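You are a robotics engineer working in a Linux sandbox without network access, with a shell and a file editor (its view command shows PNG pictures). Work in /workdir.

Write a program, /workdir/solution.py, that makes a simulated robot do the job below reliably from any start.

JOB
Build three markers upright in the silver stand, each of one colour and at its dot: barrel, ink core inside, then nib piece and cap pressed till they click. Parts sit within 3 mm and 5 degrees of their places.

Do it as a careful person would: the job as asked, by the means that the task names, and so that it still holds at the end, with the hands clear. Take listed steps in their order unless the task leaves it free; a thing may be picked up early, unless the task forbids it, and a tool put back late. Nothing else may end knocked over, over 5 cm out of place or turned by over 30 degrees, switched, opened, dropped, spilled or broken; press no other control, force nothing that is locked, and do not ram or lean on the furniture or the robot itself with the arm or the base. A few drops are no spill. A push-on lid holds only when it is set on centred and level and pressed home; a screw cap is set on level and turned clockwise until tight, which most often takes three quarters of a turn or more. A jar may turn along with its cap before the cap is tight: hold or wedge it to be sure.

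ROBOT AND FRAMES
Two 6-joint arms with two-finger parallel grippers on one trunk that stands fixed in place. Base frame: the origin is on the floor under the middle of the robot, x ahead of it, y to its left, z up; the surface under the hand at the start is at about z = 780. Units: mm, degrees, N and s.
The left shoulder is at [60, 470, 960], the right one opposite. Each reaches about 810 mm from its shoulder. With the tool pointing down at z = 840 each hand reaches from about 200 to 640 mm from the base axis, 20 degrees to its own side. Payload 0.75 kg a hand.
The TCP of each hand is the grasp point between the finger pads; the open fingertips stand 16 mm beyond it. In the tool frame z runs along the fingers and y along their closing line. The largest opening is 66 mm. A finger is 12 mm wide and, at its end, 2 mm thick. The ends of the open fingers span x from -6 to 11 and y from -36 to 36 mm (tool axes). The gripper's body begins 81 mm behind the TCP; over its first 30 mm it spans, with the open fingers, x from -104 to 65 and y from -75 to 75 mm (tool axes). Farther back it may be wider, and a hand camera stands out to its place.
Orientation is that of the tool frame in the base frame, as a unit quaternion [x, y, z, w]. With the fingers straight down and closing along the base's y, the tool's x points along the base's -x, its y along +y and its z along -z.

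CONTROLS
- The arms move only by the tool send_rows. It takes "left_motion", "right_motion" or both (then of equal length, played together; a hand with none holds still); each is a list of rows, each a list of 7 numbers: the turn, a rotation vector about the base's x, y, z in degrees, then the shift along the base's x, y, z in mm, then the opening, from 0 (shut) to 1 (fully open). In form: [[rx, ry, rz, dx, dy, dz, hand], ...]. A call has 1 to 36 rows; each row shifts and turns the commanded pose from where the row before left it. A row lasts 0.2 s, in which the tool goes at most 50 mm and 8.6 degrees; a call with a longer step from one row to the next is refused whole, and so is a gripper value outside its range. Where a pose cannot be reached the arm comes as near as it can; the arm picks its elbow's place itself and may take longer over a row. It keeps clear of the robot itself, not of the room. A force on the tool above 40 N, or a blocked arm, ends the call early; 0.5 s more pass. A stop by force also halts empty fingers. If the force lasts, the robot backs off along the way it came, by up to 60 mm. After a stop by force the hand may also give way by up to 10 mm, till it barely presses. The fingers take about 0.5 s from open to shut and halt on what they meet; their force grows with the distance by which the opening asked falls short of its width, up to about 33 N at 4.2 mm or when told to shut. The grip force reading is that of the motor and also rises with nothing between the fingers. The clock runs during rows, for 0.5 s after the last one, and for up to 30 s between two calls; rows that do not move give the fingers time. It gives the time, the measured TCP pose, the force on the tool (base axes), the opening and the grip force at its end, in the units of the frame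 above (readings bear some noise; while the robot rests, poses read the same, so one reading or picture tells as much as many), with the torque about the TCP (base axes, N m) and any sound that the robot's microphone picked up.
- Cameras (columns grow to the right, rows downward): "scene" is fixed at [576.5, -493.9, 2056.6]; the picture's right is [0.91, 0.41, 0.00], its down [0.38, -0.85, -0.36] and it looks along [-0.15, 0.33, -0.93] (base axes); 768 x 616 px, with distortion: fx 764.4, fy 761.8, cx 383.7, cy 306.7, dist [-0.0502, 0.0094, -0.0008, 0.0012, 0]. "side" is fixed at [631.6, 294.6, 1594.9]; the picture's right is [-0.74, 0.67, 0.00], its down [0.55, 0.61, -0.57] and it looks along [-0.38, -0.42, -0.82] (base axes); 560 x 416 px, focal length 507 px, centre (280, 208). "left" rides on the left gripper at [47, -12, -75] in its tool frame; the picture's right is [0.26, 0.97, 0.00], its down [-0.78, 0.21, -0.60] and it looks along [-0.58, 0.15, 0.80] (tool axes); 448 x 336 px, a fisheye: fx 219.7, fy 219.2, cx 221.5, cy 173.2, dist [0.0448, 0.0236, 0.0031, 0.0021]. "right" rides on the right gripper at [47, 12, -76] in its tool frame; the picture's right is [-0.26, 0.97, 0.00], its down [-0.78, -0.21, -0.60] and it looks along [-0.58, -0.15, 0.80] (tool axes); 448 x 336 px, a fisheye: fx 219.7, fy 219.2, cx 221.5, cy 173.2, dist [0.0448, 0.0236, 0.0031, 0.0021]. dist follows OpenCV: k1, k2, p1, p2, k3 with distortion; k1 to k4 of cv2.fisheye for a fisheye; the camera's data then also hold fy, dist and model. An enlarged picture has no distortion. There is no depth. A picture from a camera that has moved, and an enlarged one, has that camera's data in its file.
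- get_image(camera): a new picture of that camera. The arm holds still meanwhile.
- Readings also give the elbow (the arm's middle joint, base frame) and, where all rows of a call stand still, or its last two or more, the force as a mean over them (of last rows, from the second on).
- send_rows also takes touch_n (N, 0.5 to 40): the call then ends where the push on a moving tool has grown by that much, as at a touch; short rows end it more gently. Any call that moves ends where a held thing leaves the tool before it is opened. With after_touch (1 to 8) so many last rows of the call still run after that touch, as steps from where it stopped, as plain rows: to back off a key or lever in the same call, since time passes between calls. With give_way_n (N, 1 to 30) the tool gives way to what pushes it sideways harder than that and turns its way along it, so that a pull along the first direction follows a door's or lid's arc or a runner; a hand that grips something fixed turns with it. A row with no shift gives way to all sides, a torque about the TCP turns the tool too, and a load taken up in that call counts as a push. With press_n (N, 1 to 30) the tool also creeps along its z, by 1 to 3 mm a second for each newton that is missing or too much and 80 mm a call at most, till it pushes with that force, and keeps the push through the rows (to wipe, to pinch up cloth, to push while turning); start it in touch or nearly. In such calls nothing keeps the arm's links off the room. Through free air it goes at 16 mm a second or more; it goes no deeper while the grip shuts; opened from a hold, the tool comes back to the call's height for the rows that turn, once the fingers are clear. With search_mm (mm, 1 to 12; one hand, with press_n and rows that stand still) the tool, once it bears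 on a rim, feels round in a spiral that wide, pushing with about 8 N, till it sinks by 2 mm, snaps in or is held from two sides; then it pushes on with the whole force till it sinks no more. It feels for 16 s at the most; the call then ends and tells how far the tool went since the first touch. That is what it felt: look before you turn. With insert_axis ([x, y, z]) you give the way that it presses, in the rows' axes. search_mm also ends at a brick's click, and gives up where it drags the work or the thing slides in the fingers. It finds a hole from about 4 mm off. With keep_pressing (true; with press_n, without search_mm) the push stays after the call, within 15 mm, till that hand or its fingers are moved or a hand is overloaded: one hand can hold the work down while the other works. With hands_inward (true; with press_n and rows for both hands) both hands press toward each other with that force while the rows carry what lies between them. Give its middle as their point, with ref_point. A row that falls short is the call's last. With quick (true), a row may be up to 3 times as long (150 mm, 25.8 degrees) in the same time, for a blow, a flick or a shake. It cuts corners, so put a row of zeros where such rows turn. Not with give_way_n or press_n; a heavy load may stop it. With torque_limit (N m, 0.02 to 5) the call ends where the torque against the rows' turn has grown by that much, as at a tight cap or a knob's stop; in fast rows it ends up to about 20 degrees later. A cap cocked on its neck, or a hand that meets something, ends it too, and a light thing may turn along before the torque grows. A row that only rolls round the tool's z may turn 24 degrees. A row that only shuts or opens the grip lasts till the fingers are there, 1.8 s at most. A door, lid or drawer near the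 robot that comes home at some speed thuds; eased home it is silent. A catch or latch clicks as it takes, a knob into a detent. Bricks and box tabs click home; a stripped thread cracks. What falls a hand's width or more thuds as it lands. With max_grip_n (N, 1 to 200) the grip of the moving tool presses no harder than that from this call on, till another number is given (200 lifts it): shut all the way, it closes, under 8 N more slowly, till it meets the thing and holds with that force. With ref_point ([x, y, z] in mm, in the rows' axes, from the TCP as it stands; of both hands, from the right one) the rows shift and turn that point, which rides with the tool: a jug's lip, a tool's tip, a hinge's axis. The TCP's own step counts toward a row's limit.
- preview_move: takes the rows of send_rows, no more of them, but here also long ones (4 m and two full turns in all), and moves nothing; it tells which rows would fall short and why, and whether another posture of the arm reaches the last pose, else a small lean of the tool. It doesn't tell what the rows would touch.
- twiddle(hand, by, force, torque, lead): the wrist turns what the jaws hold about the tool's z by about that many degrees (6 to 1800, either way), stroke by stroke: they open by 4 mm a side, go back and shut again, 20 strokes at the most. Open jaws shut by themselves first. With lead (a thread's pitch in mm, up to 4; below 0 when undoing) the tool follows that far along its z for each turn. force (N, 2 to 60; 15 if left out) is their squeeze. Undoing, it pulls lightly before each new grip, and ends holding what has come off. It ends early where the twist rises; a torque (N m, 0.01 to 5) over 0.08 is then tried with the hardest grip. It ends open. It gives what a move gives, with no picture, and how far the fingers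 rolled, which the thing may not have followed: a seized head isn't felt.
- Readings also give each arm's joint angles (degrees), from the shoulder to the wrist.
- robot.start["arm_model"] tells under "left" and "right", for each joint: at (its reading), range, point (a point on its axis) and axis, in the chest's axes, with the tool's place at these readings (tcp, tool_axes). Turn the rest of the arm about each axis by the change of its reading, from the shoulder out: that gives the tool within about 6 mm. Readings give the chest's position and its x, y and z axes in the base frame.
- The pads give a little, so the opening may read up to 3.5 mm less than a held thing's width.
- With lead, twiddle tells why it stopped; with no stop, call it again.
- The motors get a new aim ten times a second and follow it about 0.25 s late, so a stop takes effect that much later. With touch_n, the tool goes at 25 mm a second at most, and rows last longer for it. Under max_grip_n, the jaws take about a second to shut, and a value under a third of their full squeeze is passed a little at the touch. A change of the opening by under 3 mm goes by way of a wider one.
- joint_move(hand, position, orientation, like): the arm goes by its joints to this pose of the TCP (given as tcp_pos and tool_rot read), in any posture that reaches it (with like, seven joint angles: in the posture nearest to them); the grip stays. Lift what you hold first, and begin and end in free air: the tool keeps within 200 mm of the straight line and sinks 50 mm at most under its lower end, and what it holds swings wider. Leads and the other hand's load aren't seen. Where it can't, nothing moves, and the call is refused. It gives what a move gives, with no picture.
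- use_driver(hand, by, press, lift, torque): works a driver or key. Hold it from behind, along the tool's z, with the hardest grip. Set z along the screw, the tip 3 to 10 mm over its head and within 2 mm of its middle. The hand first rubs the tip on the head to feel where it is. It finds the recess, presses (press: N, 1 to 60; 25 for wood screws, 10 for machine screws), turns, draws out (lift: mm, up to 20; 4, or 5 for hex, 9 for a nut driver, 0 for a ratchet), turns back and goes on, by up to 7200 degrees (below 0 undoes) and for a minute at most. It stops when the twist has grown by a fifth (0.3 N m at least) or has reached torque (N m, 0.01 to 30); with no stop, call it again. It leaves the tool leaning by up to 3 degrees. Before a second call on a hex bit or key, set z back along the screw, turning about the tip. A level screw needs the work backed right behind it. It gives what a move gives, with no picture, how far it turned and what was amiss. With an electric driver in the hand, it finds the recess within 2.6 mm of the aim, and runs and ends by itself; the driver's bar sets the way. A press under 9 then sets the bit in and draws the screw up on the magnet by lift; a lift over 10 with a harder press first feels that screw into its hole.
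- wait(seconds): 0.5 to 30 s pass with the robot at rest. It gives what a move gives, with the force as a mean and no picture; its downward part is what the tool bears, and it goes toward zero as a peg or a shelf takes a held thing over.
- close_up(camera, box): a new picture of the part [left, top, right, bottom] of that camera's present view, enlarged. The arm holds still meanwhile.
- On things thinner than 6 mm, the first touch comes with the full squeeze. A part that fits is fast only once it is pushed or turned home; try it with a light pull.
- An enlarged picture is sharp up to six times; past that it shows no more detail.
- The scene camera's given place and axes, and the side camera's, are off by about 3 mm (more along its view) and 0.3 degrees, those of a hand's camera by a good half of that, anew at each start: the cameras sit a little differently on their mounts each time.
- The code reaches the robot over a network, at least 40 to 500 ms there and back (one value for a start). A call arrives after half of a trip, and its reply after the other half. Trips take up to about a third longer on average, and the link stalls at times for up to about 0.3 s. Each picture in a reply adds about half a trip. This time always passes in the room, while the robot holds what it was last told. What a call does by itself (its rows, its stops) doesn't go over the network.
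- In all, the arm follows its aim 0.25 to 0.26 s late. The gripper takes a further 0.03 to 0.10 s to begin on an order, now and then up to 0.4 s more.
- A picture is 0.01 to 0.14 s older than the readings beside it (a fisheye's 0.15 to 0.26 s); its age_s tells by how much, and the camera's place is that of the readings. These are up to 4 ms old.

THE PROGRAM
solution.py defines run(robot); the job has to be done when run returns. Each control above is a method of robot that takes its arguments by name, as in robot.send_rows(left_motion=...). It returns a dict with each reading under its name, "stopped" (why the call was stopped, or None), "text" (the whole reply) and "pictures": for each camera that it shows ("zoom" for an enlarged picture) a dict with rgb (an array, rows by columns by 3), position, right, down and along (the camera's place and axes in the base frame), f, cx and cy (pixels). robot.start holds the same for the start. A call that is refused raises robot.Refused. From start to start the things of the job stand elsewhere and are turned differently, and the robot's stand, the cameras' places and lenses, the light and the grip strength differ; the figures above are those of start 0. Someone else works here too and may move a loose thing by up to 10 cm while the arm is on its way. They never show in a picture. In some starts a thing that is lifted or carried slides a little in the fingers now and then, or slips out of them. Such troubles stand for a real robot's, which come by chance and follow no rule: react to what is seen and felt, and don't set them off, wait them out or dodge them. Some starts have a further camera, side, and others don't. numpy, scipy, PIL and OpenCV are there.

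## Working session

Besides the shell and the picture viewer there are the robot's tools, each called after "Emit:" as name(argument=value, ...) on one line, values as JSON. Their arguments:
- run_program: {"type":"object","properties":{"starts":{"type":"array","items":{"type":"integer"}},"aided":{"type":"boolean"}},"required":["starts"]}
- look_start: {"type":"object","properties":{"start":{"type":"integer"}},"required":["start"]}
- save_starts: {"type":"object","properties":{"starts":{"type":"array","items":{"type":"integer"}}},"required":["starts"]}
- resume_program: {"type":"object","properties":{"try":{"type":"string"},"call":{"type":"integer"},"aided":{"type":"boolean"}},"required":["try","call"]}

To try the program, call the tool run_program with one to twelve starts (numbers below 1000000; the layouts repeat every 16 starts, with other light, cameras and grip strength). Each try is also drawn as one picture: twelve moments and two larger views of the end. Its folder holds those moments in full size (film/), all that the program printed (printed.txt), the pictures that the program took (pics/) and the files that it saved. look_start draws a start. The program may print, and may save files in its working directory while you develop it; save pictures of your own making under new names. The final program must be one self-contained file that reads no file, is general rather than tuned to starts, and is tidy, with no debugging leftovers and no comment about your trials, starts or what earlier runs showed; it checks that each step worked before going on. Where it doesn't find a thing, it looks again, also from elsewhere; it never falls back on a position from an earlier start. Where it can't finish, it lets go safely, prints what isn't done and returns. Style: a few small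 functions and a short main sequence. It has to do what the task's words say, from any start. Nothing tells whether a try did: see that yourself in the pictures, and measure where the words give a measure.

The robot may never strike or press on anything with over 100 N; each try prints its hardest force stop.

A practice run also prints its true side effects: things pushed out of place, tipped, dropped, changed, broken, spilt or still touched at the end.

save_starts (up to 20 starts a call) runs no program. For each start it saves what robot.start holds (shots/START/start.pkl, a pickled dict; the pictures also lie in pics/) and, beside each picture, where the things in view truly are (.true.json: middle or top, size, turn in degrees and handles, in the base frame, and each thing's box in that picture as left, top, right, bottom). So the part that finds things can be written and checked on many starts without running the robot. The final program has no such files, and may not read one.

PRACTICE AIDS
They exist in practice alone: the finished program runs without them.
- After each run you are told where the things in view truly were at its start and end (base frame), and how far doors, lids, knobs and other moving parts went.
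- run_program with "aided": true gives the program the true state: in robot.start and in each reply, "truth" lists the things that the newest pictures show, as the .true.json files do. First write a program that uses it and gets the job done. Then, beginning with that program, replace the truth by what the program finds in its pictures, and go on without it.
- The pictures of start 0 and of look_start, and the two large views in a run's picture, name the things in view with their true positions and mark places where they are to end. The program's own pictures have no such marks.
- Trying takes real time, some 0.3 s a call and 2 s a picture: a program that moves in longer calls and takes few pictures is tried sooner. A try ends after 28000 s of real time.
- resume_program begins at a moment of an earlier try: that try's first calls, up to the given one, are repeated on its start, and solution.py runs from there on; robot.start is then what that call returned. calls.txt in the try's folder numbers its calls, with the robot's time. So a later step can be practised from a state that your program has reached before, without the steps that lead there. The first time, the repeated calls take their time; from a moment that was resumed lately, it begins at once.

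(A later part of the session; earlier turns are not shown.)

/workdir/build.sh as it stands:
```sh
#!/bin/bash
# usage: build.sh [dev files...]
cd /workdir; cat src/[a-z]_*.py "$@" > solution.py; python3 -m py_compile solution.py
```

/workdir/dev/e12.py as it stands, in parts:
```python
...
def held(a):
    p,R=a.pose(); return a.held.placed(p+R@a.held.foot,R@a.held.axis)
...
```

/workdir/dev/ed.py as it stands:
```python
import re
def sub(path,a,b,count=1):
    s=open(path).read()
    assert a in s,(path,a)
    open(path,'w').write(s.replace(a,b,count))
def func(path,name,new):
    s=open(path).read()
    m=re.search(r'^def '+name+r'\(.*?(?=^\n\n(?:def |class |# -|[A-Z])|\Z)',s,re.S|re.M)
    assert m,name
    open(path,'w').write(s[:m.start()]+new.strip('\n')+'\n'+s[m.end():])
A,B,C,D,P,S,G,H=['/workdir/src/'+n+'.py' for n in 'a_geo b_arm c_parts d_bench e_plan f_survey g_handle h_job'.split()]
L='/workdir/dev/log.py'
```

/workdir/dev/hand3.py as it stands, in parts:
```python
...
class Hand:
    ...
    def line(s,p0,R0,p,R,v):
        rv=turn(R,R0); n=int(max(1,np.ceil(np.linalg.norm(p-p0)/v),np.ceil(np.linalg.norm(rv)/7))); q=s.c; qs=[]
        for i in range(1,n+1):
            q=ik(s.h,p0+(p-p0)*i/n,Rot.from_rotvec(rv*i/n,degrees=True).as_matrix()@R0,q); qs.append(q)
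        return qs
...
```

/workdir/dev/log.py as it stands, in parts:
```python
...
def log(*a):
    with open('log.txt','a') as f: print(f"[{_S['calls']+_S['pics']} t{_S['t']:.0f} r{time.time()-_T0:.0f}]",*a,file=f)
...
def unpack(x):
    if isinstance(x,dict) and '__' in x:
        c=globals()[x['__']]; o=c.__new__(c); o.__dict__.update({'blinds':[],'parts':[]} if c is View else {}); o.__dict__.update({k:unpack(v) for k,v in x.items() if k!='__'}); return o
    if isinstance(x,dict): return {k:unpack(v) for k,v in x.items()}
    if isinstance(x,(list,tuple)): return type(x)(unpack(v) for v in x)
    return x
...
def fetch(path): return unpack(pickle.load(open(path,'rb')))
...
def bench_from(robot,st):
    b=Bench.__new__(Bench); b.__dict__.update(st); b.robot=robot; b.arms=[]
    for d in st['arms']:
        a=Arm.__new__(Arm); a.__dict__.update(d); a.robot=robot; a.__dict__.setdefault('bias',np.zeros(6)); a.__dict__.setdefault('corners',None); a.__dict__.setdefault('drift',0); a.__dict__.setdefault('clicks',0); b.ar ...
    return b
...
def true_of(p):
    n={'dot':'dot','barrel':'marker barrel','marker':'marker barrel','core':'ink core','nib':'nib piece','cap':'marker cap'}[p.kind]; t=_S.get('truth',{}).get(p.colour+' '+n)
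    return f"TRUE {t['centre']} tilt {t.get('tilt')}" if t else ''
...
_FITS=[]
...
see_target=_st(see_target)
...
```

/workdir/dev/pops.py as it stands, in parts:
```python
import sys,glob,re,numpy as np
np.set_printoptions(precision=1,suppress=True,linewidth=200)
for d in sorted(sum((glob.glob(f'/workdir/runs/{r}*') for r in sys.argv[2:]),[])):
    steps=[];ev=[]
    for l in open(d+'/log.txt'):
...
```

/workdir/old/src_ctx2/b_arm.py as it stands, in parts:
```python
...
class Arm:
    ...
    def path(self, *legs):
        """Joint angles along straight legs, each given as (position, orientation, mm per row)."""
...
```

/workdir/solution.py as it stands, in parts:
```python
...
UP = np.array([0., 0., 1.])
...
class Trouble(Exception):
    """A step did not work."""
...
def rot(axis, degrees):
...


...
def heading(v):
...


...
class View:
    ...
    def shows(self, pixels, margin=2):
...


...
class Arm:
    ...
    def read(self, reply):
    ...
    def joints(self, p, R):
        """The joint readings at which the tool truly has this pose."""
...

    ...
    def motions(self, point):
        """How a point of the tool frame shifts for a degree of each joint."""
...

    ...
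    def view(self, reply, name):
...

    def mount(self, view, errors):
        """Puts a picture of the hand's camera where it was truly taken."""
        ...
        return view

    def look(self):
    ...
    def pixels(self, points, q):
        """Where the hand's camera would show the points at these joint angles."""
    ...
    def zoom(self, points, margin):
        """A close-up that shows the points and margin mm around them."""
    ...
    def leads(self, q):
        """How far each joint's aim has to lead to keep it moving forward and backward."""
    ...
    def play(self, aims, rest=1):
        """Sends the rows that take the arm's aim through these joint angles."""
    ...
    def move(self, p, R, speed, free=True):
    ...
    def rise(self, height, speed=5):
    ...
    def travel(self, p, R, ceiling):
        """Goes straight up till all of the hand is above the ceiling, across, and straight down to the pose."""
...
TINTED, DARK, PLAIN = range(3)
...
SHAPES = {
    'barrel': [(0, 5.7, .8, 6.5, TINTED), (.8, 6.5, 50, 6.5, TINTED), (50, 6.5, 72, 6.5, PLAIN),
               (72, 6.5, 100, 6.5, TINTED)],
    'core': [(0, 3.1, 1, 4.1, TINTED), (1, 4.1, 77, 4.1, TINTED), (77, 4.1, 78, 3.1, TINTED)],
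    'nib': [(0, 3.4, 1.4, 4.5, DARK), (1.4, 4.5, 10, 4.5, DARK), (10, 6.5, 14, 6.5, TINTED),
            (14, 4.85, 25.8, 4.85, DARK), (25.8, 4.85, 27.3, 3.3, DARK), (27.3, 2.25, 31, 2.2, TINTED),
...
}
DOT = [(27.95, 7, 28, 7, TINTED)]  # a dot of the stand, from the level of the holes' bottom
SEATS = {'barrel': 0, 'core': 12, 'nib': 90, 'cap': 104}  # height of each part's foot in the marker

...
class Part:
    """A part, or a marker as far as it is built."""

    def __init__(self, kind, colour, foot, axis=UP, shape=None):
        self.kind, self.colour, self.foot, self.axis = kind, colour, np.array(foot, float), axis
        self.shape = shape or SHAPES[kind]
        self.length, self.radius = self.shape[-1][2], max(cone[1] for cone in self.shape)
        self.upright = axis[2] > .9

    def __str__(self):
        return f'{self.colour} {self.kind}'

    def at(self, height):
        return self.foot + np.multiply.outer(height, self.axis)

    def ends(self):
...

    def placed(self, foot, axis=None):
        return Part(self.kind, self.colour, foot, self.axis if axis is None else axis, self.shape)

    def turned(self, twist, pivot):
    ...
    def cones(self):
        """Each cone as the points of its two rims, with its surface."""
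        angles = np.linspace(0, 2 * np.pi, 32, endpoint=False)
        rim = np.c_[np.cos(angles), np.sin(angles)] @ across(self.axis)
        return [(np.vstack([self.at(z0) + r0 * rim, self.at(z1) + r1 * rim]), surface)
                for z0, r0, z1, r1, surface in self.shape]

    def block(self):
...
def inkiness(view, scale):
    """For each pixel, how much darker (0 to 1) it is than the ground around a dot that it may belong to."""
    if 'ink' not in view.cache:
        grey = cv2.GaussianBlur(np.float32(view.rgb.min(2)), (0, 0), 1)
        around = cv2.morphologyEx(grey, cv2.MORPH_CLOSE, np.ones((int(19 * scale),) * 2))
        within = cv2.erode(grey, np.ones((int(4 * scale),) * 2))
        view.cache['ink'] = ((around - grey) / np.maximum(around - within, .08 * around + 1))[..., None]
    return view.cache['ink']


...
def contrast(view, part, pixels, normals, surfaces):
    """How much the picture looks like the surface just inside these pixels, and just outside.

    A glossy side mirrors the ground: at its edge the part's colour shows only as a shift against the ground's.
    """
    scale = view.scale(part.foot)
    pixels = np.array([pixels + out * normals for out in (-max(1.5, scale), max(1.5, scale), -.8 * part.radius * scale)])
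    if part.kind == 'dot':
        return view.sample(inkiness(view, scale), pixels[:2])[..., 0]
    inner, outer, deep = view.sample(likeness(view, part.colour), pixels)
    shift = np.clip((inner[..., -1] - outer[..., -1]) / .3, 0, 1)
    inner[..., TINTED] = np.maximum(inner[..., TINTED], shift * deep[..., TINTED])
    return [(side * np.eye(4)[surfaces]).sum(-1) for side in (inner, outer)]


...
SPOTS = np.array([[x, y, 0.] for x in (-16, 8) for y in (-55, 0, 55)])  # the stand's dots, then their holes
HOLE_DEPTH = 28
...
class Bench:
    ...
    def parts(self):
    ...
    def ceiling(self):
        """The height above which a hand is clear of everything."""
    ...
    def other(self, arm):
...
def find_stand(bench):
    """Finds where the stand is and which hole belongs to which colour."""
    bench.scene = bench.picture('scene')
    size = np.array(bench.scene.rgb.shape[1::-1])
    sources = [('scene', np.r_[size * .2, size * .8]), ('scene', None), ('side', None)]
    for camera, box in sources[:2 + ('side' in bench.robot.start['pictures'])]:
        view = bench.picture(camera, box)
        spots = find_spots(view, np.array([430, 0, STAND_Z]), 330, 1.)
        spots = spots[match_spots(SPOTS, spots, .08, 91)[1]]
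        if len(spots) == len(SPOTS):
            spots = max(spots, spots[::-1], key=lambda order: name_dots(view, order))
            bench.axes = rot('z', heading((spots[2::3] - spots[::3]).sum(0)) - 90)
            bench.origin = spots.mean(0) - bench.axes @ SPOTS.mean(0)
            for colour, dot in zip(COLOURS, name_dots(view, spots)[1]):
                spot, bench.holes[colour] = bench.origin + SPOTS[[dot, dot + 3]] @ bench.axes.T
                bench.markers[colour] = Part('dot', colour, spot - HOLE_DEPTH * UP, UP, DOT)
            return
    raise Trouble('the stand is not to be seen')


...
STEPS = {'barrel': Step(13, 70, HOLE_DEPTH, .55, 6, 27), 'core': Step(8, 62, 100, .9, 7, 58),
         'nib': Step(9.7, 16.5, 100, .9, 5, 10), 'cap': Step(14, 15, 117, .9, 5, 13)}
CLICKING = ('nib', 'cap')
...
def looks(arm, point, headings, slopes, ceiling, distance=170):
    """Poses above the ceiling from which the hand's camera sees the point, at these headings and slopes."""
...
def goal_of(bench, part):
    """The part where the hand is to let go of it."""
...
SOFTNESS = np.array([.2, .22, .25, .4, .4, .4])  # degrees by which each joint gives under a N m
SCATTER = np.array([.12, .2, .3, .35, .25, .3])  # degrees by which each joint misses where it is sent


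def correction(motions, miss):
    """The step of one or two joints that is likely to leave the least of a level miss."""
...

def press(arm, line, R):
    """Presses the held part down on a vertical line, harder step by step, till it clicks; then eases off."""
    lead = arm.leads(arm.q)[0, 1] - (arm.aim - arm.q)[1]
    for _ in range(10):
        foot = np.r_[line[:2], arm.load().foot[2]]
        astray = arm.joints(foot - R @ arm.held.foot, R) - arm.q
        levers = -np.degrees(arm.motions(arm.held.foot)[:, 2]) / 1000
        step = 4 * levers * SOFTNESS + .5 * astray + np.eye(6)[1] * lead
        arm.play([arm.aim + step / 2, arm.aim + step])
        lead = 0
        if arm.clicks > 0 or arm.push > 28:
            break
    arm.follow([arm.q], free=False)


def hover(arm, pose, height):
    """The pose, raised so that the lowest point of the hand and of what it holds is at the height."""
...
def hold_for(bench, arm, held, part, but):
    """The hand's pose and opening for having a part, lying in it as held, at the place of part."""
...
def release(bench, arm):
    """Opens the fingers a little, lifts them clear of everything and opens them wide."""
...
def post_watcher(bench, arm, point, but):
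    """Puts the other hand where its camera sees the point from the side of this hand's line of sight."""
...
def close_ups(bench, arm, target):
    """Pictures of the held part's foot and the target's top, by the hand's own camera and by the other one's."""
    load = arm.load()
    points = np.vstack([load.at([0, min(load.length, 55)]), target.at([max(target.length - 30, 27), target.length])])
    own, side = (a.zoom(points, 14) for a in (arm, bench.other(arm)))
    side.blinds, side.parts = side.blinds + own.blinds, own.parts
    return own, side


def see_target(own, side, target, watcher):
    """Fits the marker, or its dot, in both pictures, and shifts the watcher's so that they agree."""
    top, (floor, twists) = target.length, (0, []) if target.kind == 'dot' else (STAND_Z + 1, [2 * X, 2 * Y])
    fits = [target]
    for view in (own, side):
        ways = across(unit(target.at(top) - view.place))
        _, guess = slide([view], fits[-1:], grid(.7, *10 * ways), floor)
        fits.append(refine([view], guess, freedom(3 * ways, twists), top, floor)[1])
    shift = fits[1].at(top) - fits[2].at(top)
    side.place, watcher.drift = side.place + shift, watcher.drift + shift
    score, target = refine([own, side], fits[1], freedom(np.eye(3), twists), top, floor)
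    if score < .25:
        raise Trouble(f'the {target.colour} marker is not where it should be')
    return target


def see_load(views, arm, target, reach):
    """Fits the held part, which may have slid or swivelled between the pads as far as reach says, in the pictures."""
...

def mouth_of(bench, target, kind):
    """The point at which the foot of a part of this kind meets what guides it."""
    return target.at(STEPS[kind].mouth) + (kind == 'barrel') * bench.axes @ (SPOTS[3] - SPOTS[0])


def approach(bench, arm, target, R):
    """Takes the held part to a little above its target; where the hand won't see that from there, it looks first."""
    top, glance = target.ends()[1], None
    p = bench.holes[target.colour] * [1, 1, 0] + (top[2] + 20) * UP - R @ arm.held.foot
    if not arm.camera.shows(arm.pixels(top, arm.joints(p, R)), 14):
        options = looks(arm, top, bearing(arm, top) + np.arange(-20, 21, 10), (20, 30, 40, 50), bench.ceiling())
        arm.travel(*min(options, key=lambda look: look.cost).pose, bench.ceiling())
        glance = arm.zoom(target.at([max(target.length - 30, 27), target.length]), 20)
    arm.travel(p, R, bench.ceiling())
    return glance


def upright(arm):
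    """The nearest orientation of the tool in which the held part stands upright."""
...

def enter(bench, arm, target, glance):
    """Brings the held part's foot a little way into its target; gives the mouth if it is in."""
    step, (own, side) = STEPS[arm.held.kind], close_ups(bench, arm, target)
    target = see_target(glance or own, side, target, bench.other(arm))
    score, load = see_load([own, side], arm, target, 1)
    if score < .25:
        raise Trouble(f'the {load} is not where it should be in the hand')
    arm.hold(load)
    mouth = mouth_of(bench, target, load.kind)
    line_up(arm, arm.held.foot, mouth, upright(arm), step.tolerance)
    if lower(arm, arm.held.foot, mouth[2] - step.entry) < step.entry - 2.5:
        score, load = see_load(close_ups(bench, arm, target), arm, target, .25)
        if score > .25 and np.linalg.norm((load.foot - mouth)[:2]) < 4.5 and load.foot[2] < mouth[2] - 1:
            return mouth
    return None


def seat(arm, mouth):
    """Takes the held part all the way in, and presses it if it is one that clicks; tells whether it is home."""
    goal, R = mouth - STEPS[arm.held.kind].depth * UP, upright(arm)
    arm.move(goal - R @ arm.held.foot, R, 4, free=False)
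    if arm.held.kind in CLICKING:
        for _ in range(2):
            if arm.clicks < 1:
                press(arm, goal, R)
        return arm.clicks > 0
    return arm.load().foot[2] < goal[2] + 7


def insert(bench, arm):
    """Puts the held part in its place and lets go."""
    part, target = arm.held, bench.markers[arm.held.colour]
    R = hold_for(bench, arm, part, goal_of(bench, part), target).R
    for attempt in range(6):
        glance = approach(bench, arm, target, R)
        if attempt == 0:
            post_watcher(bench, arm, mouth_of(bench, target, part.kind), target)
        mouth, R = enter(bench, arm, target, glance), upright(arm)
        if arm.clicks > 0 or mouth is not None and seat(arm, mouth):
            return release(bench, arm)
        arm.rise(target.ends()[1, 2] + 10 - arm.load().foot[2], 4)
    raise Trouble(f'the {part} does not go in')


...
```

```bash
cd /workdir
cat > /tmp/e.py <<'EOF'
exec(open('dev/ed.py').read())
sub(C,'''DOT = [(27.95, 7, 28, 7, TINTED)]  # a dot of the stand, from the level of the holes' bottom
''','''HOLE = [(27.95, 7, 28, 7, DARK)]  # the mouth of a hole of the stand, from its bottom
''')
sub(C,'''    """A part, or a marker as far as it is built."""

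    def __init__(self, kind, colour, foot, axis=UP, shape=None):
        self.kind, self.colour, self.foot, self.axis = kind, colour, np.array(foot, float), axis
        self.shape = shape or SHAPES[kind]
''','''    """A part, a marker as far as it is built, or a hole, whose shape shows a second time as its dot."""

    def __init__(self, kind, colour, foot, axis=UP, shape=None, copies=(0,)):
        self.kind, self.colour, self.foot, self.axis = kind, colour, np.array(foot, float), axis
        self.shape, self.copies = shape or SHAPES[kind], copies
''')
sub(C,'''    def placed(self, foot, axis=None):
        return Part(self.kind, self.colour, foot, self.axis if axis is None else axis, self.shape)
''','''    def crown(self):
        """Points that span its upper end."""
        return np.vstack([self.at([max(self.length - 30, 27), self.length]) + shift for shift in self.copies])

    def placed(self, foot, axis=None):
        return Part(self.kind, self.colour, foot, self.axis if axis is None else axis, self.shape, self.copies)
''')
sub(C,'''        return [(np.vstack([self.at(z0) + r0 * rim, self.at(z1) + r1 * rim]), surface)
                for z0, r0, z1, r1, surface in self.shape]
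''','''        return [(np.vstack([self.at(z0) + r0 * rim, self.at(z1) + r1 * rim]) + shift, surface)
                for z0, r0, z1, r1, surface in self.shape for shift in self.copies]
''')
sub(C,"around a dot that it may belong to","around a hole or dot that it may belong to")
sub(C,"part.kind == 'dot'","part.kind == 'hole'")
sub(D,'''                spot, bench.holes[colour] = bench.origin + SPOTS[[dot, dot + 3]] @ bench.axes.T
                bench.markers[colour] = Part('dot', colour, spot - HOLE_DEPTH * UP, UP, DOT)
''','''                spot, hole = bench.origin + SPOTS[[dot, dot + 3]] @ bench.axes.T
                bench.holes[colour] = hole
                bench.markers[colour] = Part('hole', colour, hole - HOLE_DEPTH * UP, UP, HOLE, (0, spot - hole))
''')
func(G,'press','''def press(arm, line, R):
    """Presses the held part down on a vertical line, harder step by step, till it clicks.

    Then it eases off to a light push, but no further, since a slight pull takes a nib piece out of its barrel.
    """
    lead, force = arm.leads(arm.q)[0, 1] - (arm.aim - arm.q)[1], 0
    while arm.clicks < 1 and force < 40 and (force == 0 or arm.push < 26):
        foot = np.r_[line[:2], arm.load().foot[2]]
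        astray = arm.joints(foot - R @ arm.held.foot, R) - arm.q
        newton = -np.degrees(arm.motions(arm.held.foot)[:, 2]) / 1000 * SOFTNESS
        step = 4 * newton + .5 * astray + np.eye(6)[1] * lead
        arm.play([arm.aim + step / 2, arm.aim + step])
        lead, force = 0, force + 4
    if force and arm.push > 7:
        arm.play([arm.aim - min(arm.push - 6, force) * newton])
''')
sub(G,'''    points = np.vstack([load.at([0, min(load.length, 55)]), target.at([max(target.length - 30, 27), target.length])])
''','''    points = np.vstack([load.at([0, min(load.length, 55)]), target.crown()])
''')
sub(G,"Fits the marker, or its dot, in both","Fits the marker, or its hole, in both")
sub(G,"target.kind == 'dot'","target.kind == 'hole'")
s=open(G).read(); a=s.index('def mouth_of'); b=s.index('def approach'); open(G,'w').write(s[:a]+s[b:])
func(G,'approach','''def approach(bench, arm, target, R):
    """Takes the held part to a little above its target; where the hand won't see that from there, it looks first."""
    top, glance = target.ends()[1], None
    p = top + 20 * UP - R @ arm.held.foot
    q = arm.joints(p, R)
    if not arm.camera.shows(arm.pixels(top, q), 12):
        options = looks(arm, top, heading(R[:, 2]) + np.arange(-40, 41, 10), range(20, 61, 10), bench.ceiling())
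        if look := min(options, key=lambda look: look.cost + np.linalg.norm(arm.joints(*look.pose) - q), default=None):
            arm.travel(*look.pose, bench.ceiling())
            glance = arm.zoom(target.crown(), 20)
    arm.travel(p, R, bench.ceiling())
    return glance
''')
sub(G,'''def enter(bench, arm, target, glance):
    """Brings the held part's foot a little way into its target; gives the mouth if it is in."""''','''def enter(bench, arm, target, glance, offset):
    """Brings the held part's foot a little way into its target; gives the mouth if it is in."""''')
sub(G,'''    mouth = mouth_of(bench, target, load.kind)
''','''    mouth = target.at(step.mouth) + rot('z', heading(side.axes[:, 2])) @ offset
''')
func(G,'seat','''def seat(arm, mouth):
    """Takes the held part all the way in, and presses it if it is one that clicks; tells whether it is home."""
    goal, R = mouth - STEPS[arm.held.kind].depth * UP, upright(arm)
    arm.move(goal - R @ arm.held.foot, R, 4, free=False)
    if arm.held.kind in CLICKING:
        for _ in range(2):
            press(arm, goal, R)
        return arm.clicks > 0
    return arm.load().foot[2] < goal[2] + 7
''')
func(G,'insert','''def insert(bench, arm):
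    """Puts the held part in its place and lets go."""
    part, target = arm.held, bench.markers[arm.held.colour]
    R = hold_for(bench, arm, part, goal_of(bench, part), target).R
    for attempt, offset in enumerate(SEARCH):
        glance = approach(bench, arm, target, R)
        if attempt == 0:
            post_watcher(bench, arm, target.at(STEPS[part.kind].mouth), target)
        mouth, R = enter(bench, arm, target, glance, offset), upright(arm)
        if arm.clicks > 0 or mouth is not None and seat(arm, mouth):
            return release(bench, arm)
        arm.rise(target.ends()[1, 2] + 10 - arm.load().foot[2], 4)
    raise Trouble(f'the {part} does not go in')
''')
sub(G,'''SCATTER = np.array([.12, .2, .3, .35, .25, .3])  # degrees by which each joint misses where it is sent
''','''SCATTER = np.array([.12, .2, .3, .35, .25, .3])  # degrees by which each joint misses where it is sent
# Where one attempt after another aims, in mm along and across the line of sight of the hand that watches.
SEARCH = 1.3 * np.array([0 * X, 0 * X, X, -X, Y, -Y, 2 * X, -2 * X])
''')
sub('dev/log.py',"n={'dot':'dot',","n={'dot':'dot','hole':'hole',")
sub('dev/log.py',"if c is View else {})","if c is View else {'copies':(0,)})")
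EOF
python3 /tmp/e.py && ./build.sh dev/log.py && grep -n "'dot'\|DOT\|mouth_of" src/*.py
cat > dev/t4.py <<'EOF'
# pair-target fits on logged barrel views
import sys,glob,os
exec(open('/workdir/solution.py').read()); os.chdir('/tmp')
class W: drift=0
class FakeArm:
    def __init__(s,a,view,load): s.a=a; a.q=view.q; s._l=load
    def load(s): return s._l
    def pose(s): return s.a.pose()
    def place_of(s,p): return s.a.place_of(p)
n=0
for d in sorted(sum((glob.glob(f'/workdir/runs/{r}*') for r in sys.argv[1:]),[])):
    st=fetch(sorted(glob.glob(d+'/state*.pkl'))[0])[0]; b=bench_from(None,st)
    for f in sorted(glob.glob(d+'/f*_m1.pkl')):
        (fits,)=fetch(f); (s,t),vs,*_=fits[0]; (sl,l),vl,*_=fits[1]
        if l.kind!='barrel': continue
        own,side=vl; first=vs[0]; load=vs[1].parts[0]
        arm=min(b.arms,key=lambda a:np.linalg.norm(a.mount(copy.copy(own),a.errors).place-own.place)); w=b.other(arm); w.mount(side,w.errors)
        own.parts=side.parts=[load]; off=b.axes@(SPOTS[3]-SPOTS[0])
        nominal=Part('hole',t.colour,b.holes[t.colour]-28*UP,UP,HOLE,(0,-off))
        glanced=np.linalg.norm(first.place-own.place)>1; vis=arm.camera.shows(arm.pixels(nominal.at(28),own.q),12)
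        W.drift=0; t2=see_target(own if vis else first,side,nominal,W); sc=_FITS[-1][0][0]; fa=FakeArm(arm,own,load)
        s2,l2=see_load([own,side],fa,t2,1)
        print(d[-3:],os.path.basename(f)[:4],'G' if glanced else '-','vis' if vis else 'GLANCE','tgt %.2f load %.2f->%.2f'%(sc,sl,s2),'rel change',np.round((l2.foot-t2.foot)-(l.foot-t.foot-off),1),'drift',np.round(W.drift,1))
EOF
python3 dev/t4.py 040_start210 040_start212 040_start209 | sed 's/  */ /g; s/\[ /[/g; s/ \]/]/g'
```

```text
209 f015 G vis tgt 0.84 load 0.98->0.93 rel change [-0.3 0.3 -0.1] drift [-0.5 0.5 -1.2]
209 f019 G GLANCE tgt 0.87 load 0.95->0.92 rel change [-0.1 -0. 0.2] drift [0.8 0.4 -0.7]
209 f020 G vis tgt 0.82 load 0.94->0.89 rel change [-0.3 0.2 0.] drift [0.9 0.2 -0.3]
209 f024 G GLANCE tgt 0.86 load 0.80->0.80 rel change [-0.2 0.1 0.6] drift [-1.1 -0.3 -0.1]
209 f025 G GLANCE tgt 0.86 load 0.98->0.99 rel change [0.1 -0.1 0.6] drift [-0.9 -0.3 0.1]
210 f015 G vis tgt 0.87 load 0.93->0.93 rel change [0.6 0.7 0.2] drift [0.8 -1.7 -1.8]
210 f016 G vis tgt 0.88 load 0.87->0.93 rel change [0.3 0.3 1.1] drift [1.1 -1.9 -2.]
210 f017 G vis tgt 0.87 load 0.93->0.93 rel change [0.6 0.4 0.4] drift [1.2 -2.1 -2.]
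210 f018 G vis tgt 0.87 load 0.93->0.94 rel change [0.2 0.2 0.2] drift [1.3 -2.1 -1.8]
210 f019 G vis tgt 0.85 load 0.93->0.94 rel change [0.7 0.6 0.3] drift [1.2 -2. -1.9]
210 f023 G vis tgt 0.85 load 0.56->0.94 rel change [2.4 6.3 -4.] drift [-0.1 -0.1 -0.2]
210 f024 G vis tgt 0.84 load 0.61->0.94 rel change [1.7 6.4 -3.6] drift [-0.2 -0.3 -0.4]
210 f025 G vis tgt 0.84 load 0.57->0.90 rel change [1.6 4.8 -7.8] drift [-0.2 -0.5 -0.1]
210 f026 G vis tgt 0.82 load 0.60->0.97 rel change [0.6 3.6 -7.1] drift [-0.2 -0.1 -0.5]
210 f027 G vis tgt 0.82 load 0.59->0.97 rel change [1.5 3.5 -6.1] drift [-0.3 -0.2 -0.6]
210 f028 G vis tgt 0.83 load 0.57->0.93 rel change [1.3 3.9 -6.9] drift [-0.2 -0.3 -0.4]
210 f032 - vis tgt 0.88 load 0.95->0.94 rel change [-0. -0. 0.4] drift [-0.5 0. -0.4]
210 f036 G GLANCE tgt 0.78 load 0.99->1.00 rel change [-0. -0.1 0.2] drift [2.3 -1.3 -0.1]
210 f037 G GLANCE tgt 0.78 load 0.95->0.94 rel change [-0.1 -0.1 0.1] drift [3. -1.6 0.1]
210 f038 G GLANCE tgt 0.82 load 0.99->0.99 rel change [-0.2 -0.2 0.3] drift [2.2 -1.4 -0.3]
212 f015 G vis tgt 0.87 load 0.95->0.98 rel change [1.1 1.5 0.5] drift [-0.7 -0.1 -1.3]
212 f016 G vis tgt 0.85 load 0.98->0.98 rel change [0.9 0.9 -0.2] drift [-0.7 0.1 -1.1]
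212 f017 G vis tgt 0.86 load 0.97->0.97 rel change [0.6 0.9 -0.1] drift [-0.6 0. -1.]
212 f021 G vis tgt 0.84 load 0.95->0.97 rel change [0.9 1.3 0.8] drift [-0.8 0. -0.9]
212 f025 G GLANCE tgt 0.85 load 0.98->0.98 rel change [-0. -0.1 0.3] drift [-0.3 -0.6 -1.7]
212 f026 G GLANCE tgt 0.84 load 0.95->0.96 rel change [-0. -0.2 0.4] drift [0.3 -0.7 -1.4]
212 f027 G GLANCE tgt 0.85 load 0.95->0.95 rel change [-0.1 -0.1 0.3] drift [-0.2 -0.7 -1.8]
212 f028 G GLANCE tgt 0.84 load 0.96->0.96 rel change [-0.2 -0.1 0.4] drift [0.2 -0.7 -1.4]
212 f029 G GLANCE tgt 0.83 load 0.97->0.97 rel change [-0.1 -0.1 0.4] drift [-0.2 -0.6 -1.7]
212 f030 G GLANCE tgt 0.85 load 0.96->0.98 rel change [-0.1 -0.1 0.3] drift [-0.4 -0.7 -1.9]
212 f034 - vis tgt 0.89 load 0.77->0.77 rel change [-0. -0. 0.2] drift [-2.4 -0.3 -1.5]
```

```bash
cd /workdir && wc -l src/*.py solution.py && ls
```

```text
   196 src/a_geo.py
   203 src/b_arm.py
   236 src/c_parts.py
   164 src/d_bench.py
   123 src/e_plan.py
   162 src/f_survey.py
   281 src/g_handle.py
    67 src/h_job.py
  1577 solution.py
  3009 total
__pycache__
build.sh
dev
lg
old
pics
runs
shots
solution.py
src
start0
view
```

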